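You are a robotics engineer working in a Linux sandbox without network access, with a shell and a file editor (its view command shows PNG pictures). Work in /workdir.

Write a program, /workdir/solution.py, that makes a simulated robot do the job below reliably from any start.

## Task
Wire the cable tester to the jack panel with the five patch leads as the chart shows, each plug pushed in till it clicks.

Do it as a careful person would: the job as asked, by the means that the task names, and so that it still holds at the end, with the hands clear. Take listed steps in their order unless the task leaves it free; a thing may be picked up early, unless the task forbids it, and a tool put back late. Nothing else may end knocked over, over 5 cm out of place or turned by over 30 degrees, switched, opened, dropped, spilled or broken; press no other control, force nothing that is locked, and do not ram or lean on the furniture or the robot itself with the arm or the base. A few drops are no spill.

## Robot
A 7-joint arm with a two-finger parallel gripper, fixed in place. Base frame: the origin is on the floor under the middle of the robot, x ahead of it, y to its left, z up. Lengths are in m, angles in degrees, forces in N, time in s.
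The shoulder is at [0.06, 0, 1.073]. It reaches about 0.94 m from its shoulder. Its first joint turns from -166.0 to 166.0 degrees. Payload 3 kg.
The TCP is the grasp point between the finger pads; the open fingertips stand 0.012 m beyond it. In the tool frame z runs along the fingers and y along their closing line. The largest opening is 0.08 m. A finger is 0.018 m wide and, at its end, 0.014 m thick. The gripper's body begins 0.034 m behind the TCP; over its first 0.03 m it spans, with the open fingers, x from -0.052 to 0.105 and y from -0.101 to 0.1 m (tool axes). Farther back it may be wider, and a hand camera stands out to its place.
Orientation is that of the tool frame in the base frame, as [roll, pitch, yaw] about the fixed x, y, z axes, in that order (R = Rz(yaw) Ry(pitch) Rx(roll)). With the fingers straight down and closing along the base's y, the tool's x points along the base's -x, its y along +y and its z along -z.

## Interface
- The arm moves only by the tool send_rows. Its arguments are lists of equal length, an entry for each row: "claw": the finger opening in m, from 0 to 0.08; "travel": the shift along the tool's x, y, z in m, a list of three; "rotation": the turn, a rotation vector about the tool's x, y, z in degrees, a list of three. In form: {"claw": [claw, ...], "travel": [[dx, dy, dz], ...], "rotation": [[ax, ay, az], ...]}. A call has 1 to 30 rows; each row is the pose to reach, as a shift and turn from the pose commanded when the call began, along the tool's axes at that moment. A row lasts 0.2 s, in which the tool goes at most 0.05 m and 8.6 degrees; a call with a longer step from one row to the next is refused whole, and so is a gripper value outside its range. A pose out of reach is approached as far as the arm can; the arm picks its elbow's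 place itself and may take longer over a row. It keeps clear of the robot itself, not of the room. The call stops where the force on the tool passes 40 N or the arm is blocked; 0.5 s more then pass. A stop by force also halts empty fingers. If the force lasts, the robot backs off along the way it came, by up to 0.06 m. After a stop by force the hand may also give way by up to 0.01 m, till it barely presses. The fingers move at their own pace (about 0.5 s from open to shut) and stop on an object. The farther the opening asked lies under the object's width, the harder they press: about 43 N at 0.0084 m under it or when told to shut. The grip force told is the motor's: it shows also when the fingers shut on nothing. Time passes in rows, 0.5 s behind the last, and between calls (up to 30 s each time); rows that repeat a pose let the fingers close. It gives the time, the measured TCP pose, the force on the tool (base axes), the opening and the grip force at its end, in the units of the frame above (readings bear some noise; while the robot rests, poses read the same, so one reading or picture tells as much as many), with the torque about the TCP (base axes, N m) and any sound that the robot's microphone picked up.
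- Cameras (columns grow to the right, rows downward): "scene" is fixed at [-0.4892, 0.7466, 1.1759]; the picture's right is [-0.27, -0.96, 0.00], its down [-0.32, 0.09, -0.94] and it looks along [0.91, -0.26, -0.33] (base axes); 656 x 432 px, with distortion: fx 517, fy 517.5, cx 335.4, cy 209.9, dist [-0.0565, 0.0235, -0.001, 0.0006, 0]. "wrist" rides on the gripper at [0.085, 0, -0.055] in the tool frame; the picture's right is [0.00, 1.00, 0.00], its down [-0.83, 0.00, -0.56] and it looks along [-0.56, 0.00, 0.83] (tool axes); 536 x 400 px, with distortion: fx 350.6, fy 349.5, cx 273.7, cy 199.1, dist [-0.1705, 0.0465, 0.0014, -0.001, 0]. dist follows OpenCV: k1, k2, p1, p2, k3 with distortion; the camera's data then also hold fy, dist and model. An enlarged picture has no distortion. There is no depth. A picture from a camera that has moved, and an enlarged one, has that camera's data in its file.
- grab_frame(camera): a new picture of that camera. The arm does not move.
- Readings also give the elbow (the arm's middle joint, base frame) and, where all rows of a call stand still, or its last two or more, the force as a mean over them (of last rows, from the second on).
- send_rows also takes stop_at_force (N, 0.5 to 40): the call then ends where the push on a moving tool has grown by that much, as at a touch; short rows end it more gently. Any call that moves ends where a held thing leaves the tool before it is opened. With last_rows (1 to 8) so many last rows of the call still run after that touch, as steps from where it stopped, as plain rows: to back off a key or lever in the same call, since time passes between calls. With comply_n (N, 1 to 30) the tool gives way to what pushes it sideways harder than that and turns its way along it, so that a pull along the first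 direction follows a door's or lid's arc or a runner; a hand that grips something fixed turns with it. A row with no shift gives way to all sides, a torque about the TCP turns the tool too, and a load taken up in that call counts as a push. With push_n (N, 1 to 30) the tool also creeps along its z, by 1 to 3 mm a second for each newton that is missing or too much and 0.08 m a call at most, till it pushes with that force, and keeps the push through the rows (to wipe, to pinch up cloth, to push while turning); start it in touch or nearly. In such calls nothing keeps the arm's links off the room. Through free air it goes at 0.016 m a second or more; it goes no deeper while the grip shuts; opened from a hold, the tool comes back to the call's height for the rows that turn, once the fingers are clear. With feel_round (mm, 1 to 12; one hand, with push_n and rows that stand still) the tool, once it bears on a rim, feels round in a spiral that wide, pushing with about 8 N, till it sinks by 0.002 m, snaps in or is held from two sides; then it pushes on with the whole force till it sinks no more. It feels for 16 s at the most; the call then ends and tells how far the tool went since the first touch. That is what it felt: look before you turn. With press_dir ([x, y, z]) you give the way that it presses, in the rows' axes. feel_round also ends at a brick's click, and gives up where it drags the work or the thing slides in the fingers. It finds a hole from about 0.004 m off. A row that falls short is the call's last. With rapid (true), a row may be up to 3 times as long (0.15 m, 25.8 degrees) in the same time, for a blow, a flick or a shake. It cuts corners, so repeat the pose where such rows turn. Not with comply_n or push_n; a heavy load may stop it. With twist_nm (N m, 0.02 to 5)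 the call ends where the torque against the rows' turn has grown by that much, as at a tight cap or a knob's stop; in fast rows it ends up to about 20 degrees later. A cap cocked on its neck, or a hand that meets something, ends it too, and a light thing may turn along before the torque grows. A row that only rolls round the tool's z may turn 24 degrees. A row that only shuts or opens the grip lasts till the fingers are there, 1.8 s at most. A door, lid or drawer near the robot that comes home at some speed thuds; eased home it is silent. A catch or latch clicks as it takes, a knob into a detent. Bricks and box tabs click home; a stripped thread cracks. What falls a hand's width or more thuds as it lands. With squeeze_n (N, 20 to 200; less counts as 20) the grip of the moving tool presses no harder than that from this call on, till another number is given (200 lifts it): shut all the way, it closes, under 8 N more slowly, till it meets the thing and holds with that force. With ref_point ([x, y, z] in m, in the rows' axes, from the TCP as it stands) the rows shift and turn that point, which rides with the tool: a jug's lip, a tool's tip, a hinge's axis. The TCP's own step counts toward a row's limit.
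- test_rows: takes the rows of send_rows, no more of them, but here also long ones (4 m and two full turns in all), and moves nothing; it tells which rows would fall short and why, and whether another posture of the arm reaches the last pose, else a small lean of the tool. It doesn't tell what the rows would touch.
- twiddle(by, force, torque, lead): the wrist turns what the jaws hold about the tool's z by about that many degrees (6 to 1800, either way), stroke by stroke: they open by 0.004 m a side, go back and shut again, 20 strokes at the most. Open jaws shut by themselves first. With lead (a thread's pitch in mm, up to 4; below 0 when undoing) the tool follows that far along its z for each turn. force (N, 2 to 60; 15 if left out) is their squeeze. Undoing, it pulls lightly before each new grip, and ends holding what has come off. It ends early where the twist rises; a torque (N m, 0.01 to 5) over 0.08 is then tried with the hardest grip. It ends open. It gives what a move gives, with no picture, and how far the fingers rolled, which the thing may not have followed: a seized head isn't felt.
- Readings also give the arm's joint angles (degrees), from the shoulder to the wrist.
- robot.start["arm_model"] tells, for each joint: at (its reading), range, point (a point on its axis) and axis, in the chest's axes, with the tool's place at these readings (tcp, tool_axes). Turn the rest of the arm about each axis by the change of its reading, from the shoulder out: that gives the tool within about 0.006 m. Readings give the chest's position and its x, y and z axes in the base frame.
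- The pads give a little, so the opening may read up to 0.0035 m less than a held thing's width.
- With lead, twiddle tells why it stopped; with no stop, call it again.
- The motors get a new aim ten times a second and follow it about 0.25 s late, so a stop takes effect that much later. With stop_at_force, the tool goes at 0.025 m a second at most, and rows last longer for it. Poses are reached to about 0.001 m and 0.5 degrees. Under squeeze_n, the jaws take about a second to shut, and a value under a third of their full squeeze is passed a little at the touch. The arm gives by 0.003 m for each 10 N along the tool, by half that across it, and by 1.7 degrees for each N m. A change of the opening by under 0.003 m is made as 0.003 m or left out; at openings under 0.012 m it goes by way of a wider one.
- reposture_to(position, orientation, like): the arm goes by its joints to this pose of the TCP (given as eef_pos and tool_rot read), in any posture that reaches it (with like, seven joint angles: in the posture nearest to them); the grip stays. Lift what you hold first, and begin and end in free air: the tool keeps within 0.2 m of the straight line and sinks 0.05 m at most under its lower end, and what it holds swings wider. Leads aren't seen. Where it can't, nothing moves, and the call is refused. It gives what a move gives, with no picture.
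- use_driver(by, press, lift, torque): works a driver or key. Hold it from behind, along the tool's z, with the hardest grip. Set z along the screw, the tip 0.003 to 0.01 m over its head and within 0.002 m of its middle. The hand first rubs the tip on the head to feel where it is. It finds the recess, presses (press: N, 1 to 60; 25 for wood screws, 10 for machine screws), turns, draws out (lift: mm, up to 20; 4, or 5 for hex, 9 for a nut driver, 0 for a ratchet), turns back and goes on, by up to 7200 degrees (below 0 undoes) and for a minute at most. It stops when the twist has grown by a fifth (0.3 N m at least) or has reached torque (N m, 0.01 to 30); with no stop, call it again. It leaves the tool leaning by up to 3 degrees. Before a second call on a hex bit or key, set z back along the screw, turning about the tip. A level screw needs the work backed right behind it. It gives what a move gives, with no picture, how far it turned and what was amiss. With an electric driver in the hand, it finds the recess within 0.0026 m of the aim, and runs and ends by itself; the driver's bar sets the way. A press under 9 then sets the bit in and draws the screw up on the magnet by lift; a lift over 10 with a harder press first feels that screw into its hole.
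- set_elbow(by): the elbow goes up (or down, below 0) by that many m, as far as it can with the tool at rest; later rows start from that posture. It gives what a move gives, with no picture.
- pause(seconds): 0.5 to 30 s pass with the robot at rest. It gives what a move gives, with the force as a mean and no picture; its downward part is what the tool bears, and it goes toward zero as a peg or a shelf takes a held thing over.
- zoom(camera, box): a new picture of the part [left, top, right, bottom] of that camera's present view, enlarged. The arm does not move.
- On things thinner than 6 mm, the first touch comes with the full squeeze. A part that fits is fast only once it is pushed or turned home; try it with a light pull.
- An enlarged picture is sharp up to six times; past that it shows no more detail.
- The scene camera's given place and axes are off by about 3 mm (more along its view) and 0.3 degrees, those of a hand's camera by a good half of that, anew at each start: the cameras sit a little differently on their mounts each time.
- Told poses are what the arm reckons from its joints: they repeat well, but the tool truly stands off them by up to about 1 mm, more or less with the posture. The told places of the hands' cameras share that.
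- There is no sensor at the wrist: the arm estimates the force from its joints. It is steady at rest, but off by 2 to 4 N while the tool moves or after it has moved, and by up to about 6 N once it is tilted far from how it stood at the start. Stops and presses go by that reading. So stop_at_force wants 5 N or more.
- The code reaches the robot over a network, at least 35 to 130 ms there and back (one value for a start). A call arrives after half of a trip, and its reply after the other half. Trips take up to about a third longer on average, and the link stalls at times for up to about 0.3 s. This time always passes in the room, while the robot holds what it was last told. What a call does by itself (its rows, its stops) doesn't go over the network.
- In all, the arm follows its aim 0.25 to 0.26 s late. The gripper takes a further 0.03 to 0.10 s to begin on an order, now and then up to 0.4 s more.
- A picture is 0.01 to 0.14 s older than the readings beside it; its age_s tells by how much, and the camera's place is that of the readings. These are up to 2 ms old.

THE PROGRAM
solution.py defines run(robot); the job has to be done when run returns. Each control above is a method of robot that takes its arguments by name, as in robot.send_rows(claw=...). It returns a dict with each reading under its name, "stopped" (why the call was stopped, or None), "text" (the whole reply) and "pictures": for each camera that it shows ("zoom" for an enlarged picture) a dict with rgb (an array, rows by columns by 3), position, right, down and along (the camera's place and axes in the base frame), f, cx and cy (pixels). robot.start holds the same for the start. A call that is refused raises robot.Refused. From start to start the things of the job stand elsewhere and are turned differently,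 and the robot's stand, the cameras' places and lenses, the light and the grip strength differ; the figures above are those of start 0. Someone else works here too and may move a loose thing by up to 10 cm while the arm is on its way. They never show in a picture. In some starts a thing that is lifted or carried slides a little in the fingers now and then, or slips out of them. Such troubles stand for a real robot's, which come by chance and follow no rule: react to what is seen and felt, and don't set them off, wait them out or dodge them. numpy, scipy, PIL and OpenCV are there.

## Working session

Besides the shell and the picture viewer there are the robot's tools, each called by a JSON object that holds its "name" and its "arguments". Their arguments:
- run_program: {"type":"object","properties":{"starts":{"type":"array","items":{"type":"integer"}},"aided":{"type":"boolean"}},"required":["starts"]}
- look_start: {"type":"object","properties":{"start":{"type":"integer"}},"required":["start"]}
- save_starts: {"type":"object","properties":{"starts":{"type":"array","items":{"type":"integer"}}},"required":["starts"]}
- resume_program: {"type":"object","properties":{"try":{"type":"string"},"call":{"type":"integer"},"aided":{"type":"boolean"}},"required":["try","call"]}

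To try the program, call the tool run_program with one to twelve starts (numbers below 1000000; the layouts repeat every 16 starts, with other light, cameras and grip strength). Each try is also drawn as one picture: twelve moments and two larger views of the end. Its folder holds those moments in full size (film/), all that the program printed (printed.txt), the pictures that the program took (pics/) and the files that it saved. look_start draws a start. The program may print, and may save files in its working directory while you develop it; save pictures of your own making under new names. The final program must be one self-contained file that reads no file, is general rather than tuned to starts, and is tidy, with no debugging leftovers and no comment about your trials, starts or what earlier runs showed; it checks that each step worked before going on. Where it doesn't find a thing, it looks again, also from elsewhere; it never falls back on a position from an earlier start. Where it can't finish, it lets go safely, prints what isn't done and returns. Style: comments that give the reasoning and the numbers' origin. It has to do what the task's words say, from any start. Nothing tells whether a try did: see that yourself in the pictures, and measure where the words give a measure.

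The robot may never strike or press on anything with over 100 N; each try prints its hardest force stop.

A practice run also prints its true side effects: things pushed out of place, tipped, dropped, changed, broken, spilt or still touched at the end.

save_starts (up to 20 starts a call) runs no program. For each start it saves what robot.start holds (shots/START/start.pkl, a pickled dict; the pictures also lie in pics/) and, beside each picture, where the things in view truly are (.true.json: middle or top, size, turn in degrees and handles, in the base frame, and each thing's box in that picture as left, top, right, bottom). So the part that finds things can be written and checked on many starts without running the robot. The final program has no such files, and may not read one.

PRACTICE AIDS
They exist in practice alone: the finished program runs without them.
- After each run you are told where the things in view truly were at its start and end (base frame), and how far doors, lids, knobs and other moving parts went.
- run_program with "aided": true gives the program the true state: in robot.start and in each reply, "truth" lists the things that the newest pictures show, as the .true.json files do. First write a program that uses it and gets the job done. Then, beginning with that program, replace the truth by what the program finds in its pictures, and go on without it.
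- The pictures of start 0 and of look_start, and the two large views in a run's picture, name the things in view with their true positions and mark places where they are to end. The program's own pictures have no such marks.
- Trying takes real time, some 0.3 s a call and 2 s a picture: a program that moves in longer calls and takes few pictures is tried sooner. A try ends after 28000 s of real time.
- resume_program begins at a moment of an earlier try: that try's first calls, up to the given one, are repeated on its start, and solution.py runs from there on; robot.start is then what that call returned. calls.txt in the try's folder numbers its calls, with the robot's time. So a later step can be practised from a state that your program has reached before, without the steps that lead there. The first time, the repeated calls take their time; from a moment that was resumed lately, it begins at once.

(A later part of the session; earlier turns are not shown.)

```bash
cd /workdir && cat dev/p1_geom.py dev/p2_arm.py
```

```text
import collections
import itertools

import cv2
import numpy as np
from scipy import ndimage
from scipy.optimize import least_squares, linear_sum_assignment
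from scipy.spatial.transform import Rotation

UP = np.array([0.0, 0.0, 1.0])
GRAIN = 12.0  # grey levels added before a ratio, so that dark noise is no edge


# ---------------------------------------------------------------- geometry

def unit(v):
    v = np.asarray(v, float)
    return v / np.linalg.norm(v, axis=-1, keepdims=True)


def wrap(angle):
    """An angle in degrees, brought into -180..180."""
    return (angle + 180.0) % 360.0 - 180.0


def level(heading):
    """The horizontal unit vector with this heading."""
    return np.array([np.cos(np.radians(heading)), np.sin(np.radians(heading)), 0.0])


def heading_of(v):
    return float(np.degrees(np.arctan2(v[1], v[0])))


def turned(heading, pitch=0.0, roll=0.0):
    """Axes (x ahead, y left, z up) at a heading; a positive pitch raises x."""
    return Rotation.from_euler("ZYX", [heading, -pitch, roll], degrees=True).as_matrix()


def tool_axes(heading, tilt=0.0, roll=0.0):
    """The hand pointing down, its camera trailing behind `heading`.

    A positive tilt swings the fingertips forward, so the hand leans back.
    """
    return turned(heading, 0.0, roll) @ turned(0.0, tilt) @ np.diag([-1.0, 1.0, -1.0])


def grid(*ranges):
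    """All combinations of the values in `ranges`, one to a row."""
    return np.stack(np.meshgrid(*ranges, indexing="ij"), -1).reshape(-1, len(ranges))


def span(half, step):
    """Values from -half to half, zero among them."""
    n = int(round(half / step))
    return np.arange(-n, n + 1) * step


def along(a, b, n):
    """n points spread evenly from a to b."""
    return np.linspace(np.asarray(a, float), np.asarray(b, float), n)


class View:
    """A picture with its camera model; `shift` corrects the camera's place."""

    def __init__(self, picture, shift=(0.0, 0.0, 0.0)):
        self.rgb = np.ascontiguousarray(picture["rgb"])
        self.origin = np.asarray(picture["position"], float) + shift
        self.axes = np.array([picture["right"], picture["down"], picture["along"]], float)
        self.focal = np.array([picture["f"], picture.get("fy", picture["f"])], float)
        self.centre = np.array([picture["cx"], picture["cy"]], float)
        self.dist = np.asarray(picture.get("dist", np.zeros(5)), float)
        self.size = np.array(self.rgb.shape[1::-1])
        self.colour = cv2.GaussianBlur(self.rgb.astype(np.float32), (0, 0), 0.7)
        self.grey = self.colour.mean(2)
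        # On a log scale an edge has the same contrast in light and in shade.
        self.bright = np.log(self.grey + GRAIN)

    def project(self, points):
        c = (np.asarray(points, float) - self.origin) @ self.axes.T
        depth = np.maximum(c[..., 2], 1e-6)
        x, y = c[..., 0] / depth, c[..., 1] / depth
        k1, k2, p1, p2, k3 = self.dist
        # Far outside the picture the lens polynomial would fold back into it.
        r2 = np.minimum(x * x + y * y, 1.5)
        radial = 1 + r2 * (k1 + r2 * (k2 + r2 * k3))
        xy = np.clip(x * y, -1.0, 1.0)
        u = x * radial + 2 * p1 * xy + p2 * (r2 + 2 * np.minimum(x * x, 1.5))
        v = y * radial + 2 * p2 * xy + p1 * (r2 + 2 * np.minimum(y * y, 1.5))
        return np.stack([u, v], -1) * self.focal + self.centre

    def ray(self, pixels):
        pixels = np.asarray(pixels, float)
        matrix = np.array([[self.focal[0], 0, self.centre[0]],
                           [0, self.focal[1], self.centre[1]], [0, 0, 1.0]])
        flat = cv2.undistortPoints(pixels.reshape(-1, 1, 2), matrix, self.dist)
        return flat.reshape(pixels.shape) @ self.axes[:2] + self.axes[2]

    def at_height(self, pixels, z):
        d = self.ray(pixels)
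        return self.origin + d * (z - self.origin[2]) / d[..., 2:]

    def shows(self, pixels, margin=2):
        return ((pixels >= margin) & (pixels <= self.size - 1 - margin)).all(-1)

    def sample(self, layer, pixels):
        """A layer's values at any array of pixels, interpolated."""
        flat = np.clip(pixels.reshape(-1, 2), -5, 5000).astype(np.float32)
        # remap takes at most 32767 columns, so the list is folded into rows.
        folded = np.resize(flat, (len(flat) // 1024 + 1, 1024, 2))
        values = cv2.remap(layer, folded, None, cv2.INTER_LINEAR,
                           borderMode=cv2.BORDER_REPLICATE)
        values = values.reshape(-1, *layer.shape[2:])[:len(flat)]
        return values.reshape(*pixels.shape[:-1], *layer.shape[2:])


# ------------------------------------------------------------ edge fitting

class Outline:
    """Points on a thing's edges, in its own axes.

    Each has a tangent and a direction across the edge, toward the bright side
    where one side is known to be brighter.
    """

    def __init__(self, segments, spacing):
        points, tangents, across, group = [], [], [], []
        for index, (a, b, side) in enumerate(segments):
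            step = np.subtract(b, a)
            n = max(2, int(round(np.linalg.norm(step) / spacing)))
            points.append(along(a, b, n))
            tangents.append(np.tile(unit(step), (n, 1)))
            across.append(np.tile(unit(side), (n, 1)))
            group += [index] * n
        self.points, self.tangents, self.across = map(np.vstack, (points, tangents, across))
        self.group = np.array(group)

    def seen_in(self, view, origin, axes):
        """The points' pixels and the edges' unit normals there."""
        world = origin + self.points @ axes.T
        pixels = view.project(world)
        tangent = unit(view.project(world + 1e-4 * self.tangents @ axes.T) - pixels + 1e-12)
        normal = np.stack([-tangent[:, 1], tangent[:, 0]], -1)
        side = view.project(world + 1e-4 * self.across @ axes.T) - pixels
        return pixels, normal * np.where((normal * side).sum(1) < 0, -1.0, 1.0)[:, None]


def find_edges(view, pixels, normals, reach, least):
    """Where, within `reach` pixels along each normal, the picture brightens most.

    `least` is the smallest relative step that counts. The place itself comes
    from the plain values, as a log scale would pull it toward the dark side.
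    """
    steps = span(reach + 1.5, 0.5)
    profile = view.sample(view.grey, pixels[:, None] + normals[:, None] * steps[:, None])
    slope = profile[:, 4:] - profile[:, :-4]
    best = np.argmax(slope[:, 1:-1], 1) + 1
    rows = np.arange(len(pixels))
    before, peak, after = (slope[rows, best + k] for k in (-1, 0, 1))
    good = (peak > least * (profile[rows, best] + GRAIN)) & (peak >= before) & (peak >= after)
    fine = np.clip(0.5 * (before - after) / (before - 2 * peak + after - 1e-9), -0.5, 0.5)
    return (pixels + normals * (steps[best + 2] + 0.5 * fine)[:, None],
            good & view.shows(pixels, reach + 2))


def fit_outline(view, outline, pose_of, start, spread, reaches, usable=None, least=0.12):
    """Move an outline onto the picture's edges.

    pose_of turns the parameters into (origin, axes); `spread` is how far each
    may be expected to lie from `start`. Returns the parameters and, for each
    point, whether it ended within 0.7 pixels of an edge.
    """
    start, spread = np.asarray(start, float), np.asarray(spread, float)
    scaled = np.zeros(len(start))
    for reach in reaches:
        pixels, normals = outline.seen_in(view, *pose_of(start + scaled * spread))
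        edges, good = find_edges(view, pixels, normals, reach, least)
        if usable is not None:
            good &= usable

        def misses(s):
            origin, axes = pose_of(start + s * spread)
            return ((view.project(origin + outline.points @ axes.T) - edges) * normals).sum(1)

        scaled = least_squares(lambda s: np.r_[misses(s)[good], 0.3 * s], scaled, loss="cauchy",
                               f_scale=max(0.3, reach / 6), diff_step=None, max_nfev=20).x
    return start + scaled * spread, good & (np.abs(misses(scaled)) < 0.7)


def edge_scores(view, outline, origins, axes, width):
    """How well the outline lies on brightening edges, for many origins at once."""
    _, normals = outline.seen_in(view, origins.mean(0), axes)
    pixels = view.project(origins[:, None] + outline.points @ axes.T)
    step = (view.sample(view.bright, pixels + width * normals)
            - view.sample(view.bright, pixels - width * normals))
    return (np.clip(step, -0.4, 0.4) * view.shows(pixels)).mean(1)


# ----------------------------------------------------------------- the arm

SHOULDER = np.array([0.06, 0.0, 1.073])
CAMERA_PLACE = np.array([0.085, 0.0, -0.055])  # tool axes, from the robot's data
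CAMERA_SLANT = 34.3                            # degrees between its view and the fingers
OPEN = 0.08
# From the arm's model: the wrist's centre lies 0.207 m behind the TCP and gets
# 0.79 m from the shoulder. The twist is the last joint's range, less a margin.
WRIST_BACK, WRIST_REACH = 0.207, 0.79
TWIST_RANGE = (-112.0, 205.0)


class Trouble(Exception):
    """A step did not work out; the message says which."""


class Pose:
    """A pose of the hand. Its heading is never wrapped, so it also tells the
    way round that the wrist has to turn."""

    def __init__(self, position, heading, tilt=0.0, roll=0.0):
        self.position = np.array(position, float)
        self.heading, self.tilt, self.roll = float(heading), float(tilt), float(roll)

    @property
    def axes(self):
        return tool_axes(self.heading, self.tilt, self.roll)

    @property
    def twist(self):
        """The heading against the arm's own; the last joint follows this."""
        return self.heading - heading_of(self.position - SHOULDER)

    @property
    def reach_left(self):
        """How much farther the arm could stretch; none where the wrist cannot turn so."""
        if not TWIST_RANGE[0] < self.twist < TWIST_RANGE[1]:
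            return -np.inf
        return WRIST_REACH - np.linalg.norm(self.position - WRIST_BACK * self.axes[:, 2] - SHOULDER)

    def unwound(self):
        """The same pose with the heading that lies best in the wrist's range."""
        off = self.twist - np.mean(TWIST_RANGE)
        return Pose(self.position, self.heading + wrap(off) - off, self.tilt, self.roll)

    def pulled_in(self, nearest, farthest):
        """The pose moved, if need be, to between these distances from the robot's axis."""
        out = (self.position - SHOULDER) * (1, 1, 0)
        return self.shifted(unit(out) * np.clip(np.linalg.norm(out), nearest, farthest) - out)

    def shifted(self, by):
        return Pose(self.position + by, self.heading, self.tilt, self.roll)

    def at_height(self, z):
        return self.shifted((z - self.position[2]) * UP)

    def toward(self, other, share):
        mix = lambda a, b: a + share * (b - a)
        return Pose(mix(self.position, other.position), mix(self.heading, other.heading),
                    mix(self.tilt, other.tilt), mix(self.roll, other.roll))


def steps_between(a, b, step, turn):
    """Poses from a (left out) to b, at most `step` m and `turn` degrees apart."""
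    angle = abs(b.heading - a.heading) + abs(b.tilt - a.tilt) + abs(b.roll - a.roll)
    n = int(np.ceil(max(np.linalg.norm(b.position - a.position) / step, angle / turn, 1e-6)))
    return [a.toward(b, (k + 1) / n) for k in range(n)]


def round_the_base(a, b):
    """Way points from a to b on an arc round the robot, which a chord might graze."""
    polar = lambda p: np.array([np.hypot(*(p - SHOULDER)[:2]), heading_of(p - SHOULDER)])
    first, last = polar(a.position), polar(b.position)
    n = int(abs(last[1] - first[1]) // 15) + 1
    way = [a.toward(b, (k + 1) / n) for k in range(n)]
    for pose, (radius, bearing) in zip(way, along(first, last, n + 1)[1:]):
        pose.position[:2] = (SHOULDER + radius * level(bearing))[:2]
    return way


def camera_pose(target, heading, distance, tilt=0.0):
    """The pose from which the hand's camera looks straight at `target`."""
    axes = tool_axes(heading, tilt)
    slant = np.radians(CAMERA_SLANT)
    seen = CAMERA_PLACE + distance * np.array([-np.sin(slant), 0.0, np.cos(slant)])
    return Pose(target - axes @ seen, heading, tilt).unwound()


def bearing_of(point):
    return heading_of(point - SHOULDER)


class Arm:
    """The robot's controls, in terms of poses in the base frame."""

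    def __init__(self, robot):
        self.robot = robot
        self.pose = None
        self.camera_shift = np.zeros(3)  # tool axes
        self.take(robot.start)
        self.claw = min(self.width, OPEN)

    def take(self, reply):
        """Keep the readings of a reply."""
        self.reply = reply
        self.axes = Rotation.from_euler("xyz", reply["tool_rot"], degrees=True).as_matrix()
        self.force = np.array(reply["wrist_force"], float)
        self.width = float(reply["width"])
        position = np.array(reply["eef_pos"], float)
        heading, roll, dip = Rotation.from_matrix(
            self.axes @ np.diag([-1.0, 1.0, -1.0])).as_euler("ZXY", degrees=True)
        # The last joint says how many turns the heading holds.
        rough = heading_of(position - SHOULDER) - reply["joint angles"][6]
        self.pose = Pose(position, rough + wrap(heading - rough), -dip, roll)

    def rows(self, poses):
        travel = [(self.axes.T @ (p.position - self.pose.position)).tolist() for p in poses]
        rotation = [Rotation.from_matrix(self.axes.T @ p.axes).as_rotvec(degrees=True).tolist()
                    for p in poses]
        return {"claw": [self.claw] * len(poses), "travel": travel, "rotation": rotation}

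    def move(self, *way, step=0.04, turn=8.0, **options):
        """Go through the poses of `way`. False if the arm was stopped or fell short."""
        poses = []
        for a, b in zip((self.pose,) + way, way):
            poses += steps_between(a, b, step, turn)
        while poses:
            # A rotation vector ends at half a turn, so a call stays well under that.
            n = sum(1 for _ in itertools.takewhile(
                lambda p: abs(p.heading - self.pose.heading) < 150, poses[:28]))
            part, poses = poses[:n], poses[n:]
            part = steps_between(self.pose, part[0], 0.048, 8.4) + part[1:]
            self.take(self.robot.send_rows(**self.rows(part), **options))
            if self.reply["stopped"] or not self.is_at(part[-1], 0.006, 3.0):
                return False
        return True

    def can_reach(self, *way):
        poses = []
        for a, b in zip((self.pose,) + way, way):
            poses += steps_between(a, b, 1.0, 80.0)
        return "every row is in reach" in self.robot.test_rows(**self.rows(poses))["text"]

    def travel(self, pose):
        """Go round the robot to a pose high over the bench."""
        if not self.move(*round_the_base(self.pose, pose)):
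            self.reposture(pose)

    def unwind(self):
        """Where the wrist or the shoulder is almost straight, the arm winds up its
        third and fifth joints; left so, it would soon run into a joint's limit."""
        joints = self.reply["joint angles"]
        if max(abs(joints[2]), abs(joints[4])) > 25:
            self.reposture(self.pose)

    def reposture(self, pose):
        """Go to a pose by the joints, with the elbow up and the arm in one plane."""
        try:
            self.take(self.robot.reposture_to(
                position=pose.position.tolist(),
                orientation=Rotation.from_matrix(pose.axes).as_euler("xyz", degrees=True).tolist(),
                like=[bearing_of(pose.position), 0, 0, 130, 0, 50, -pose.twist]))
        except self.robot.Refused:
            pass  # the next step starts from where the hand stands, and checks its own end

    def push(self, direction, force, spiral):
        """Creep ahead and feel for a hole; True if something clicked."""
        self.take(self.robot.send_rows(**self.rows([self.pose] * 3), push_n=force, feel_round=spiral,
                                       press_dir=(self.axes.T @ direction).tolist()))
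        return "snap" in self.reply["text"]

    def is_at(self, pose, distance, angle):
        off = Rotation.from_matrix(self.axes.T @ pose.axes).magnitude()
        return (np.linalg.norm(pose.position - self.pose.position) < distance
                and np.degrees(off) < angle)

    def settle(self, pose, within=0.0005):
        """Take out the millimetre by which a move misses its pose."""
        for _ in range(2):
            if not self.is_at(pose, within, 0.4):
                self.move(pose)

    def set_claw(self, claw):
        self.claw = min(claw, OPEN)
        self.take(self.robot.send_rows(**self.rows([self.pose] * 3)))

    def look(self):
        picture = self.robot.grab_frame(camera="wrist")["pictures"]["wrist"]
        return View(picture, self.axes @ self.camera_shift)

    def calibrate(self):
        """Find how the camera sits on its mount, from the fingers in its picture.

        Each black pad meets its grey finger in two straight edges that show
        against any background (their places were measured in pictures).
        """
        edges = []
        for side in (-1, 1):
            back, top = side * (self.width / 2 + 0.00944), side * (self.width / 2 + 0.008)
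            edges += [((0.0087, back, -0.0026), (0.0087, back, 0.0094), (0, side, 0)),
                      ((0.0047, top, -0.0046), (-0.0063, top, -0.0046), (0, side, 0))]
        outline, view = Outline(edges, 0.0005), self.look()
        offsets = grid(*[span(0.006, 0.00075)] * 3)
        scores = edge_scores(view, outline, self.pose.position + offsets @ self.axes.T,
                             self.axes, 2.0)
        offset, met = fit_outline(view, outline,
                                  lambda q: (self.pose.position + self.axes @ q, self.axes),
                                  offsets[scores.argmax()], [0.003] * 3, (4, 2, 2))
        if met.mean() < 0.85:
            return False
        self.camera_shift -= offset
        return True
```

```bash
cd /workdir && cat dev/p4_plan.py dev/p7_choose.py
```

```text
# ------------------------------------------------------ plugs and the hand

# A plug's own axes start amid its body; x runs toward the nose. Sizes were
# measured in close pictures.
BODY = np.array([0.013, 0.007, 0.0065])  # half length, half width, half height
NOSE_END, BOOT_END = 0.0265, -0.0245
# The TCP on a plug: the pads leave 6.5 mm of the body's front free, and end 2 mm over the bench.
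GRIP_AT = np.array([-0.007, 0.0, 0.0105])
# Held by its 14 mm sides a plug reads 13.3 to 13.8 mm, by its 13 mm faces a millimetre less.
HELD_FLAT = 0.0129


class Plug:
    def __init__(self, colour, middle, heading, score=1.0):
        self.colour, self.middle = colour, np.array(middle, float)
        self.heading, self.score = float(heading), score
        self.shine = 0.0  # its brightness against the mat

    @property
    def axes(self):
        return turned(self.heading)


class Grip:
    """A way to hold a plug by its sides. The hand leans toward the cord, with
    its camera over the cord (facing 0) or over the nose (facing 180)."""

    def __init__(self, facing, lean):
        self.facing, self.lean = facing, lean

    def pose(self, middle, heading, pitch=0.0):
        tilt = self.lean + pitch
        return Pose(middle + turned(heading, pitch) @ GRIP_AT, heading + self.facing,
                    -tilt if self.facing else tilt)


def block(low, high, step=0.012):
    """Points that fill a block."""
    return grid(*[np.linspace(a, b, int(np.ceil((b - a) / step)) + 1) for a, b in zip(low, high)])


# The hand above its fingers, in tool axes: body, the block at its back, camera
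# with stalk, and the wrist's flange.
HAND = np.vstack([block((-0.022, -0.103, -0.05), (0.022, 0.103, -0.034)),
                  block((-0.031, -0.103, -0.11), (0.031, 0.103, -0.055), 0.02),
                  block((-0.052, -0.018, -0.082), (-0.028, 0.018, -0.0445)),
                  block((0.03, -0.012, -0.1), (0.073, 0.012, -0.075)),
                  grid([0.073], span(0.024, 0.012), [-0.0625]),
                  grid([0.095], span(0.024, 0.012), [-0.0485]),
                  grid([0.108], span(0.024, 0.012), [-0.0685]),
                  block((-0.06, -0.06, -0.22), (0.06, 0.06, -0.115), 0.03)])


def finger_points(claw):
    one = np.vstack([block((-0.009, claw / 2, -0.005), (0.009, claw / 2 + 0.0145, 0.0125), 0.006),
                     block((-0.011, claw / 2, -0.034), (0.011, claw / 2 + 0.026, -0.016))])
    return np.vstack([one, one * (1, -1, 1)])


def gap_to(points, origin, axes, low, high):
    """The least distance from the points to a block with its own axes."""
    local = (points - origin) @ axes
    return np.linalg.norm(np.maximum(np.maximum(low - local, local - high), 0), axis=1).min()


def room_for(pose, claw, blocks):
    """How near the hand would come to the blocks; the bench counts for all but the fingers."""
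    hand = pose.position + HAND @ pose.axes.T
    fingers = pose.position + finger_points(claw) @ pose.axes.T
    return min([hand[:, 2].min() - BENCH_Z]
               + [gap_to(np.vstack([hand, fingers]), *b) for b in blocks])


# ------------------------------------------------- choosing the next move

# With this grip the hand leans back far enough to clear the box at the jack.
WIRING_GRIP = Grip(0, 25)
# The pads turn a plug straight as they close. At 30 degrees that moves it 3.5 mm
# forward (by the square of the angle), and at 60 it all but slides out.
WIRING_SKEWS = (0, 15, -15, 30, -30)
OTHER_GRIPS = [WIRING_GRIP, Grip(180, -25), Grip(0, 0), Grip(180, 0), Grip(180, 25), Grip(0, -25)]

# A lead is stiff and keeps the shape of a V. Pushed about on the bench, its
# free plug would slide over the edge, so it is lifted till it hangs and then
# laid down along the boxes.
HANG_HEIGHT = 0.5    # of the held plug; the free one hangs 0.42 m lower
HANG_BEHIND = 0.085  # the free plug hangs so far behind the held one
LAY_TURN = 55.0      # the held plug points so far away from the landing place
LANDING_X = -0.125   # between the boxes and the bench's edge
LONGEST_SPAN = 0.29  # a free plug farther from the jack gets dragged to this


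class Pinch:
    """How the fingers come down on a plug, or at a point of its cord."""

    def __init__(self, plug, grip, skew, cord=None):
        self.plug, self.grip, self.skew, self.on_cord = plug, grip, skew, cord is not None
        heading = plug.heading + skew
        middle = (cord - GRIP_AT[0] * level(heading) if self.on_cord else
                  plug.middle + 0.0035 * min((skew / 30) ** 2, 1) * level(plug.heading))
        self.pose = grip.pose(middle, heading).unwound()
        # The thing's width across the 18 mm of the pads, and 5.5 mm of air each side.
        thick, slant = 0.004 if self.on_cord else 2 * BODY[1], np.radians(abs(skew))
        self.claw = thick / np.cos(slant) + 0.018 * np.tan(slant) + 0.011


class Laying:
    """A way to lay a lead down: the held plug goes to a jack of `box`, and the
    free one lands `chord` m to the left (side 1) or right (side -1) of it."""

    def __init__(self, box, jack_y, side, chord):
        self.box, self.jack_y, self.side, self.chord = box, jack_y, side, chord
        self.turn = -LAY_TURN * side
        self.start = np.array([LANDING_X, jack_y + side * chord]) + HANG_BEHIND * level(self.turn)[:2]

    def way(self):
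        """The held plug's (x, y, height, turn, pitch) in the tester's axes. Up high the
        hand is kept upright, where the arm has the most room to move."""
        (x, y), end, upright = self.start, self.jack_y, -WIRING_GRIP.lean
        return [(x, y, HANG_HEIGHT, self.turn, upright),
                (x, y, 0.42, self.turn, upright),
                (-0.08, y + 0.55 * (end - y), 0.28, self.turn, upright),
                (-0.07, end, 0.16, 0.6 * self.turn, -15),
                (-0.05, end, 0.09, 0, 0)]


class Bench:
    """What the latest pictures show, and which moves that allows."""

    def __init__(self, tester, panel, chart):
        self.tester, self.panel, self.chart = tester, panel, chart
        self.boxes = (tester, panel)
        self.box_blocks = tester.blocks() + panel.blocks()
        # The chart stands somewhere behind the boxes; the hand keeps out of there.
        self.blocks = self.box_blocks + [(tester.origin, tester.axes, np.array([0.12, -0.42, -0.05]),
                                          np.array([0.5, 0.18, 0.24]))]
        self.seated = {}  # (colour, box) -> the side on which that plug's partner was laid
        self.sights, self.plan, self.plugs = [], None, []

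    def jack(self, colour, box):
        return box.jack(self.chart[colour][box is self.panel])

    def jack_y(self, colour, box):
        return self.tester.local(self.jack(colour, box))[1]

    def ends_in(self, colour):
        return [box for box in self.boxes if (colour, box) in self.seated]

    def loose(self, colour):
        return [plug for plug in self.plugs if plug.colour == colour]

    def holding(self, x, y, height, turn, pitch=0.0):
        """The hand's pose that has the held plug at a place in the tester's axes."""
        return WIRING_GRIP.pose(self.tester.point(x, y, height - JACK_HEIGHT),
                                self.tester.heading + turn, pitch).unwound()

    # Reading the pictures.

    def sight(self, view, pose, claw):
        hulls = [origin + block(low - 0.002, high + 0.002, 0.05) @ axes.T
                 for origin, axes, low, high in self.box_blocks]
        return Sight(view, hulls + np.split(pose.position + finger_points(claw) @ pose.axes.T, 2))

    def may_hold_plug(self, place):
        x, y, _ = self.tester.local(place)
        behind_boxes = x > 0.1 and -0.42 < y < 0.16
        return self.plan.inside(place) > -0.012 and x < 0.28 and not behind_boxes

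    def in_jack(self, plug, sight):
        """Whether a plug that seems to lie on the bench is really one up in a jack."""
        pixel = sight.view.project(plug.middle)
        there = sight.view.at_height(pixel, self.tester.origin[2])
        return any(np.linalg.norm(self.seat(*end) - there) < 0.015 for end in self.seated)

    def seat(self, colour, box):
        """The middle of a plug that is home: its body touches the bezel."""
        return self.jack(colour, box) - BODY[0] * box.axes[:, 0]

    def shown_in(self, colour, box, sight, most_bare):
        """Whether a picture shows the plug's colour where its body should be.
        Other leads may cross it, so only the bare bench or box speak against it."""
        points = self.seat(colour, box) + grid(np.arange(-0.014, 0.009, 0.002), span(0.004, 0.002),
                                               [0.004]) @ box.axes.T
        shown = sight.labels_at(points, True)
        return alike(shown, colour).mean() > 0.35 and np.isin(shown, (UNSEEN, MAT, OTHER)).mean() < most_bare

    def take_in(self, sights):
        self.sights, self.plan = sights, Plan(self.tester, sights)
        found = distinct([plug for sight in sights for plug in sight.plugs(self.may_hold_plug)
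                          if not self.in_jack(plug, sight)])
        due = {colour: 2 - len(self.ends_in(colour)) for colour in NAMES}
        # The count of the loose plugs settles what their brightness leaves open.
        pale = [plug for plug in found if plug.colour >= WHITE][:due[WHITE] + due[GREY]]
        whites = np.clip(sum(p.colour == WHITE for p in pale), len(pale) - due[GREY], due[WHITE])
        for k, plug in enumerate(sorted(pale, key=lambda p: -p.shine)):
            plug.colour = WHITE if k < whites else GREY
        self.plugs = pale + [plug for colour in (RED, YELLOW, BLUE)
                             for plug in [p for p in found if p.colour == colour][:due[colour]]]

    def across_jacks(self, colour):
        """Whether a loose lead hangs across the jacks. Pale ones do not stand out from the bezels."""
        count = 0
        for box in self.boxes if colour < WHITE else ():
            points = box.origin + grid([0.0], span(box.offsets[0] + 0.012, 0.002),
                                       span(0.014, 0.002)) @ box.axes.T
            sight = min(self.sights, key=lambda s: np.linalg.norm(s.view.project(box.origin) - s.view.centre))
            # The face and the bezels mirror the leads, but dimmer than the mat.
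            paint = sight.view.sample(sight.view.colour, sight.view.project(points))
            count += ((paint.max(1) > 0.95 * sight.mat_level) & (sight.labels_at(points, True) == colour)).sum()
        return count > 10

    # Where the hand can go.

    def hand_fits(self, pose, claw, margin=0.0):
        return pose.reach_left > margin and room_for(pose, claw, self.blocks) > 0.006 + margin

    def fingers_fit(self, pinch):
        """Whether nothing but the pinched thing lies under and between the fingers."""
        pose, plug = pinch.pose, pinch.plug
        tip = (pose.position + 0.0125 * pose.axes[:, 2]) * (1, 1, 0) + BENCH_Z * UP
        points = tip + grid(span(0.012, 0.002), span(pinch.claw / 2 + 0.016, 0.002),
                            [0.0]) @ turned(pose.heading).T
        x, y, _ = ((points - plug.middle) @ plug.axes).T
        # Seen from aside, a plug's top shows up to 7 mm beyond its foot.
        beside = np.abs(y) > np.where(x > BOOT_END, 0.014, 0.009)
        return (self.plan.at(self.plan.leads, points[beside]) > 0).sum() < 3

    def fits(self, pinch):
        return self.hand_fits(pinch.pose, pinch.claw) and self.fingers_fit(pinch)

    def wiring_pinch(self, plug):
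        """The straightest pinch with which this plug can go into a jack, or None."""
        return next(filter(self.fits, (Pinch(plug, WIRING_GRIP, s) for s in WIRING_SKEWS)), None)

    def cord_of(self, plug):
        """The point of the cord 12 mm behind the boot, or None."""
        across = plug.middle + grid([BOOT_END - 0.012], span(0.008, 0.001), [0.0]) @ plug.axes.T
        shown = across[alike(self.plan.at(self.plan.leads, across), plug.colour)]
        return shown.mean(0) if 0 < len(shown) < 9 else None

    def free_place(self, plug, room):
        """Whether a plug could lie there and be taken for wiring."""
        length = plug.middle + np.outer(span(0.02, 0.01), level(plug.heading))
        return (self.plan.inside(plug.middle) > 0.04 and self.plan.at(room, length).min() > 0.03
                and all(np.linalg.norm(plug.middle - self.jack(plug.colour, box)) < LONGEST_SPAN + 0.02
                        for box in self.ends_in(plug.colour))
                and any(self.hand_fits(p.pose, p.claw, 0.012)
                        for p in (Pinch(plug, WIRING_GRIP, s) for s in WIRING_SKEWS)))

    def shifting(self, plug):
        """For a plug that lies badly: any pinch, and the shortest shift to a good place."""
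        room, cord = self.plan.room(plug.colour), self.cord_of(plug)
        others = [p.middle for p in self.plugs if np.linalg.norm(p.middle - plug.middle) > 0.012]
        shifts = [s for s in sorted(grid(span(0.16, 0.02), span(0.16, 0.02), [0.0]), key=np.linalg.norm)
                  if np.linalg.norm(s) > 0.025
                  and all(np.linalg.norm(plug.middle + s - other) > 0.05 for other in others)]
        good = (s for s in shifts if self.free_place(Plug(plug.colour, plug.middle + s, plug.heading), room))
        shifts = list(itertools.islice(good, 6))
        pinches = [Pinch(plug, grip, skew, point)
                   for skews in (WIRING_SKEWS, (45, -45, 60, -60, 70, -70))
                   for point in [None] + [cord] * (cord is not None)
                   for skew in skews for grip in OTHER_GRIPS]
        for pinch in filter(self.fits, pinches):
            for shift in shifts:
                if all(self.hand_fits(pinch.pose.shifted(k * shift), pinch.claw) for k in (0.5, 1)):
                    return pinch, shift
        return None, None

    def any_pinch(self, plug):
        return self.wiring_pinch(plug) or self.shifting(plug)[0]

    # Which lead to begin, and how.

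    def layings(self, colour, side):
        """(cost, laying) for each way to lay a lead whose free plug is on this side."""
        room = self.plan.room(colour)
        for box, chord in itertools.product(self.boxes, (0.22, 0.25, 0.28, 0.31, 0.34)):
            laying = Laying(box, self.jack_y(colour, box), side, chord)
            # The free plug ends 0.08 to 0.14 m before the boxes, within 3 cm of its span.
            spans = np.arange(min(chord, LONGEST_SPAN) - 0.03, chord + 0.03, 0.01)
            ground = self.tester.origin + grid([-0.14, -0.11, -0.08], laying.jack_y + side * spans,
                                               [0.0]) @ self.tester.axes.T
            if self.holding(*laying.way()[0]).reach_left < 0.05 or self.plan.inside(ground).min() < 0.02:
                continue
            crowded = np.clip(1 - self.plan.at(room, ground) / 0.04, 0, 1).mean()
            # Laid away from the other box, the lead has to be turned over later.
            turned_over = (side > 0) != (box is self.panel)
            yield 12 * crowded + 1.0 * turned_over + 15 * abs(chord - 0.28), laying

    def burial(self, colour):
        """How many other loose plugs this lead would cover once it is wired."""
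        left, right = (self.jack_y(colour, box) for box in self.boxes)
        return sum(x < 0 and right - 0.02 < y < left + 0.02 for x, y, _ in
                   (self.tester.local(p.middle) for p in self.plugs if p.colour != colour))

    def openings(self):
        """(cost, plug, laying) for each way to begin a lead."""
        for plug in self.plugs:
            pinch = self.wiring_pinch(plug)
            if self.any_pinch(plug) is None:
                continue
            cost = (4 if pinch is None else abs(pinch.skew) / 60) + 3 * self.burial(plug.colour)
            # A lead that hangs across the jacks would be in the way of the others.
            cost -= 12 * self.across_jacks(plug.colour)
            # The V lies down without a twist when the free plug keeps to its side.
            sides = [np.sign((other.middle - plug.middle) @ plug.axes[:, 1])
                     for other in self.loose(plug.colour) if other is not plug]
            for side in sides or (-1, 1):
                for more, laying in self.layings(plug.colour, side):
                    yield cost + more + 2 * (not sides), plug, laying
```

```bash
cd /workdir && cat dev/p8_job.py
```

```text
# ----------------------------------------------------------------- the job

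TRAVEL_Z = 0.93   # TCP height at which the hand, leaning or not, clears both boxes
BETWEEN_PLUGS = 0.024  # an opening with which the fingers fit between plugs in their jacks
PUSH_FORCE = 30   # N, the most that the arm keeps up by itself
# (pitch in degrees, spiral in mm) for each push. A plug that lay on a cord is
# held nose up or down and jams; each push straightens it by some 4 degrees.
PUSHES = ((0, 4), (0, 7), (7, 5), (-5, 7), (12, 5))
ROUNDS = 40       # ten plugs, and ample to spare for shifting and second tries


class Job:
    def __init__(self, robot):
        self.robot, self.arm = robot, Arm(robot)
        self.bench = None
        self.calibrated = False
        self.held = None                       # the pinch in which a plug is held
        self.setbacks = collections.Counter()  # what has been tried in vain, to try otherwise

    # Finding the boxes and the chart.

    def look_from(self, pose):
        self.arm.claw = OPEN  # keeps the fingers at the picture's sides
        self.arm.travel(pose.pulled_in(0.33, 0.72))
        self.arm.unwind()
        self.calibrated = self.calibrated or self.arm.calibrate()
        return self.arm.look()

    def tester_views(self):
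        """Pictures toward the tester: where the fixed camera shows it, else all round."""
        def glimpses():
            yield tester_glimpse(View(self.robot.start["pictures"]["scene"]))
            for bearing in (0, 45, 90, -45, -90):
                ground = SHOULDER * (1, 1, 0) + 0.55 * level(bearing) + BENCH_Z * UP
                yield tester_glimpse(self.look_from(camera_pose(ground, bearing, 0.5)))

        for place in glimpses():
            for aside in (0, -20, 20) if place is not None else ():
                yield self.look_from(camera_pose(place, bearing_of(place) + aside, 0.38))

    def find_tester(self):
        tester = Box("tester", 5, 0.101, 0.10, 0.062)
        for view in self.tester_views():
            place = tester_glimpse(view)
            if place is not None and place_tester(tester, view, place) > 0.5:
                tester.search(view, grid(span(0.01, 0.002), span(0.012, 0.0015), [0.0]), span(5, 1), 1.0)
                if np.median(tester.fit(view)) > 0.4:
                    return tester
        raise Trouble("the tester was not found")

    def find_panel(self, tester):
        """The panel stands in line with the tester, on its right."""
        panel = Box("panel", 6, 0.113, 0.05, 0.049)
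        for y, distance in ((-0.2, 0.36), (-0.3, 0.36), (-0.25, 0.42)):
            view = self.look_from(camera_pose(tester.point(y=y), tester.heading, distance))
            panel.origin, panel.heading = tester.point(y=-0.3), tester.heading
            panel.search(view, grid(span(0.03, 0.002), span(0.09, 0.0015), [0.0]), span(6, 2), 1.0)
            # One jack astray, five bezels would still fit; so the worst one decides.
            if panel.fit(view).min() > 0.3:
                return panel
        raise Trouble("the jack panel was not found")

    def find_chart(self, tester):
        """The chart stands behind the boxes."""
        for y, height in itertools.product((-0.12, -0.04, -0.2), (0.11, 0.14)):
            chart = read_chart(self.look_from(
                camera_pose(tester.point(0.28, y, height), tester.heading, 0.42, 22)))
            if chart:
                return chart
        raise Trouble("the chart could not be read")

    def measure(self, box):
        """Fit the jacks from close by, as a plug has only a millimetre or two of play."""
        for aside in (0.0, 0.02, -0.02):
            pose = Pose(box.point(-0.085, aside, 0.085), box.heading, 15).unwound()
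            self.arm.travel(pose.at_height(0.97))
            self.arm.move(pose)
            met = box.fit(self.arm.look())
            self.arm.move(pose.at_height(0.97))
            if np.median(met) > 0.7:
                return
        raise Trouble(f"the jacks of the {box.name} could not be made out")

    def get_bearings(self):
        tester = self.find_tester()
        panel = self.find_panel(tester)
        chart = self.find_chart(tester)
        for box in (tester, panel):
            self.measure(box)
        self.bench = Bench(tester, panel, chart)

    # Looking for the leads.

    def sight_from(self, pose):
        view = self.look_from(pose)
        return self.bench.sight(view, self.arm.pose, self.arm.width)

    def overview(self, *places):
        """Sights of these places (x, y in the tester's axes), the nearest end first."""
        targets = sorted((self.bench.tester.point(x, y, -JACK_HEIGHT) for x, y in places), key=bearing_of)
        if bearing_of(self.arm.pose.position) > bearing_of(np.mean(targets, 0)):
            targets.reverse()
        return [self.sight_from(camera_pose(t, bearing_of(t), 0.42, -5)) for t in targets]

    def check_jacks(self, sights):
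        """Strike off any plug that has been pulled out again; in doubt, a close look decides."""
        bench = self.bench
        for end in list(bench.seated):
            if not any(bench.shown_in(*end, sight, 0.15) for sight in sights):
                close = self.sight_from(camera_pose(bench.seat(*end), end[1].heading, 0.26, -8))
                if not bench.shown_in(*end, close, 0.4):
                    del bench.seated[end]

    def survey(self):
        """Look over the whole bench; from further places too while a plug is missing."""
        bench = self.bench
        sights = self.overview((-0.05, 0.3), (-0.05, -0.11), (-0.05, -0.5))
        self.check_jacks(sights)
        bench.take_in(sights)
        for places in (((-0.12, -0.3), (-0.12, 0.1)), ((0.1, 0.3), (0.1, -0.56))):
            if len(bench.plugs) + len(bench.seated) < 2 * len(NAMES):
                bench.take_in(bench.sights + self.overview(*places))

    def look_closely(self, plug, heading):
        """The plug as it lies now, seen from just above."""
        arm, bench = self.arm, self.bench
        outward = bearing_of(plug.middle)
        poses = [camera_pose(plug.middle, h, distance, tilt) for h, distance, tilt in
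                 ((heading, 0.22, -8), (outward, 0.24, -5), (outward, 0.27, 12))]
        pose = next((p for p in poses if bench.hand_fits(p, OPEN, 0.015)), None)
        if pose is None:
            return plug
        arm.travel(pose.at_height(max(pose.position[2], TRAVEL_Z)))
        arm.unwind()
        arm.move(pose)
        sight = bench.sight(arm.look(), arm.pose, arm.width)
        seen = sight.plug_near(plug.colour, plug.middle)
        if seen is None or np.linalg.norm(seen.middle - plug.middle) > 0.012:
            raise Trouble(f"the {NAMES[plug.colour]} plug is not where it was")
        seen.colour = plug.colour
        bench.plan = Plan(bench.tester, bench.sights + [sight])
        return seen

    # Handling a plug.

    def take(self, pinch):
        """Come down from above, gently at the last, and close the fingers."""
        arm, pose, name = self.arm, pinch.pose, NAMES[pinch.plug.colour]
        over = [pose.shifted(0.08 * UP), pose.shifted(0.022 * UP)]
        arm.claw = pinch.claw
        arm.move(arm.pose.at_height(max(arm.pose.position[2], TRAVEL_Z)))
        arm.travel(pose.at_height(TRAVEL_Z).pulled_in(0.0, 0.75))
        arm.unwind()
        if not (arm.can_reach(*over, pose) and arm.move(*over)):
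            raise Trouble(f"the {name} plug is out of reach")
        arm.settle(over[1], 0.001)
        arm.move(pose, step=0.0025, stop_at_force=7)
        if not arm.is_at(pose, 0.003, 2.0):
            raise Trouble(f"the fingers did not get down beside the {name} plug")
        arm.set_claw(0.0)
        if not (0.001 < arm.width < 0.007 if pinch.on_cord else 0.011 < arm.width < 0.016):
            raise Trouble(f"the fingers missed the {name} plug")
        self.held = pinch

    def carry(self, *way):
        """Falling short of a way point does no harm; losing the plug or meeting something does."""
        arm, width = self.arm, self.arm.width
        arm.move(*way, step=0.025, turn=6.0)
        if arm.width < width / 2:
            name, self.held = NAMES[self.held.plug.colour], None
            raise Trouble(f"the {name} plug slipped out of the fingers")
        if arm.reply["stopped"]:
            raise Trouble(f"the arm was stopped: {arm.reply['stopped']}")

    def let_go(self, claw):
        """Open and draw back along the fingers, then rise."""
        arm = self.arm
        arm.set_claw(claw)
        self.held = None
        back = arm.pose.shifted(-0.03 * arm.axes[:, 2])
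        arm.move(back, back.at_height(max(back.position[2], TRAVEL_Z)))

    def set_down(self, pose):
        """Lower what is held to the pose at which it would be gripped, and let go."""
        self.carry(pose.shifted(0.02 * UP))
        self.arm.move(pose.shifted(0.002 * UP), step=0.004, stop_at_force=6)
        self.let_go(self.arm.width + 0.012)

    def take_for_wiring(self, plug):
        """True with the plug in the fingers, False if it has only been moved to a better place."""
        bench = self.bench
        plug = self.look_closely(plug, bench.any_pinch(plug).pose.heading)
        pinch = bench.wiring_pinch(plug)
        if pinch:
            self.take(pinch)
            return True
        pinch, shift = bench.shifting(plug)
        if pinch is None:
            raise Trouble(f"the {NAMES[plug.colour]} plug cannot be gripped where it lies")
        self.take(pinch)
        self.carry(self.arm.pose.shifted(0.025 * UP))
        self.set_down(pinch.pose.shifted(shift))
        return False

    def lay(self, laying):
        """Lift the lead till it hangs free and lay it down along the boxes."""
        arm, bench = self.arm, self.bench
        low = arm.pose.at_height(BENCH_Z + 0.11)
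        upright = Pose(low.position, low.heading)
        self.carry(low, upright.at_height(BENCH_Z + 0.21).pulled_in(0.34, 0.72),
                   upright.at_height(BENCH_Z + HANG_HEIGHT + 0.01).pulled_in(0.36, 0.58))
        hanging, *down = [bench.holding(*place) for place in laying.way()]
        self.carry(*round_the_base(arm.pose, hanging))
        arm.unwind()
        self.robot.pause(seconds=2)  # the swinging dies down
        self.carry(*down)

    def plug_in(self, box, side):
        """Push the held plug into its jack of this box till it clicks."""
        arm, bench, colour = self.arm, self.bench, self.held.plug.colour
        if arm.width < HELD_FLAT:
            raise Trouble(f"the {NAMES[colour]} plug is on its side in the fingers")
        ahead = level(box.heading)
        # 10 mm of air allow for a plug that has slid forward in the fingers.
        nose = bench.jack(colour, box) - 0.01 * ahead
        for pitch, spiral in PUSHES:
            middle = nose - NOSE_END * turned(box.heading, pitch)[:, 0]
            ready = WIRING_GRIP.pose(middle, box.heading, pitch).unwound()
            self.carry(ready.shifted(-0.004 * ahead), ready)
            arm.settle(ready)
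            if not arm.is_at(ready, 0.002, 1.5):
                raise Trouble(f"the arm fell short of the {box.name}")
            if arm.push(ahead, PUSH_FORCE, spiral):
                bench.seated[colour, box] = side
                self.let_go(BETWEEN_PLUGS)
                return
            self.carry(arm.pose.shifted(((ready.position - arm.pose.position) @ ahead - 0.004) * ahead))
        raise Trouble(f"the {NAMES[colour]} plug did not click into the {box.name}")

    def unplug(self, colour, box):
        """Take a plug out of its jack again."""
        arm, bench = self.arm, self.bench
        pinch = Pinch(Plug(colour, bench.seat(colour, box), box.heading), WIRING_GRIP, 0)
        back = pinch.pose.shifted(-0.03 * pinch.pose.axes[:, 2])
        arm.claw = BETWEEN_PLUGS
        arm.travel(back.at_height(TRAVEL_Z))
        arm.unwind()
        if not (arm.move(back) and arm.move(pinch.pose, step=0.0025, stop_at_force=7)):
            raise Trouble(f"the fingers did not get down beside the {NAMES[colour]} plug")
        arm.set_claw(0.0)
        if not 0.011 < arm.width < 0.016:
            raise Trouble(f"the fingers missed the {NAMES[colour]} plug")
        self.held = pinch
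        del bench.seated[colour, box]
        arm.move(pinch.pose.shifted(-0.03 * level(box.heading)), step=0.004)

    # The order of the work.

    def cheapest(self, choices):
        """Of (cost, colour, laying, ...) the one that is best after what has failed already."""
        best = min(choices, default=None,
                   key=lambda c: c[0] + 4 * self.setbacks[c[1], c[2].box, c[2].side])
        if best is None:
            raise Trouble("no lead is in sight that could be taken")
        return best

    def begin_lead(self):
        _, colour, laying, plug = self.cheapest(
            (cost, plug.colour, laying, plug) for cost, plug, laying in self.bench.openings())
        self.setbacks[colour, laying.box, laying.side] += 0.2
        if self.take_for_wiring(plug):
            self.first_end(colour, laying)

    def first_end(self, colour, laying):
        self.setbacks[colour, laying.box, laying.side] += 1
        self.setbacks[colour] = 0
        self.lay(laying)
        self.plug_in(laying.box, laying.side)

    def second_end(self, colour, box, side):
        arm, bench = self.arm, self.bench
        start, end = bench.tester.local(arm.pose.position)[1], bench.jack_y(colour, box)
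        # High enough to pass over the plugs that are in already.
        self.carry(arm.pose.at_height(BENCH_Z + 0.12), bench.holding(-0.06, (start + end) / 2, 0.13, 0),
                   bench.holding(-0.05, end, 0.11, 0))
        self.plug_in(box, side)

    def finish_lead(self, colour):
        """Wire the free end; if it is not to be had, take the other out and lay the lead anew."""
        bench = self.bench
        first, = bench.ends_in(colour)
        side = bench.seated[colour, first]
        self.setbacks[colour] += 1
        free = next((plug for plug in bench.loose(colour) if bench.any_pinch(plug)), None)
        if free is None or self.setbacks[colour] > 4:
            # A lead with a twist in it may lie down better the other way.
            _, _, laying = self.cheapest((cost + 2 * (way != side), colour, laying) for way in (-1, 1)
                                         for cost, laying in bench.layings(colour, way))
            self.unplug(colour, first)
            self.first_end(colour, laying)
        elif self.take_for_wiring(free):
            self.second_end(colour, bench.panel if first is bench.tester else bench.tester, -side)

    def clear_hand(self):
        """Put down whatever is still held, at the nearest free place, and lift the hand clear."""
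        arm, bench, pinch = self.arm, self.bench, self.held
        if pinch is None:
            self.let_go(max(arm.claw, arm.width + 0.012))
            return
        colour, here = pinch.plug.colour, arm.pose
        heading, room = here.heading - pinch.grip.facing, bench.plan.room(colour)
        spots = [Plug(colour, bench.tester.point(x, y, BODY[2] - JACK_HEIGHT), heading)
                 for x, y in grid([-0.08, -0.1, -0.12], np.arange(-0.6, 0.4, 0.02))]
        poses = {spot: Pose(pinch.grip.pose(spot.middle, heading).position, here.heading, pinch.pose.tilt)
                 for spot in spots}
        spot = min(spots, key=lambda s: (not bench.hand_fits(poses[s], pinch.claw),
                                         not bench.free_place(s, room),
                                         np.linalg.norm(s.middle - here.position)))
        try:
            self.carry(here.at_height(max(here.position[2], BENCH_Z + 0.11)), poses[spot].shifted(0.1 * UP))
            self.set_down(poses[spot])
        except Trouble:
            self.let_go(BETWEEN_PLUGS)

    def missing(self):
        return [(colour, box) for colour in NAMES for box in self.bench.boxes
                if (colour, box) not in self.bench.seated]

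    def wire_all(self):
        for _ in range(ROUNDS):
            self.survey()
            if not self.missing():
                return
            begun = [colour for colour in NAMES if len(self.bench.ends_in(colour)) == 1]
            try:
                self.finish_lead(begun[0]) if begun else self.begin_lead()
            except (Trouble, self.robot.Refused) as trouble:
                print(f"Trying again, as {trouble}.")
                self.clear_hand()


def run(robot):
    job = Job(robot)
    try:
        job.get_bearings()
    except Trouble as trouble:
        print(f"Nothing is wired, as {trouble}.")
        return
    job.wire_all()
    for colour, box in job.missing():
        print(f"Not done: the {NAMES[colour]} lead is not in the {box.name}.")
    if not job.missing():
        print("All five leads are wired as the chart shows.")
```

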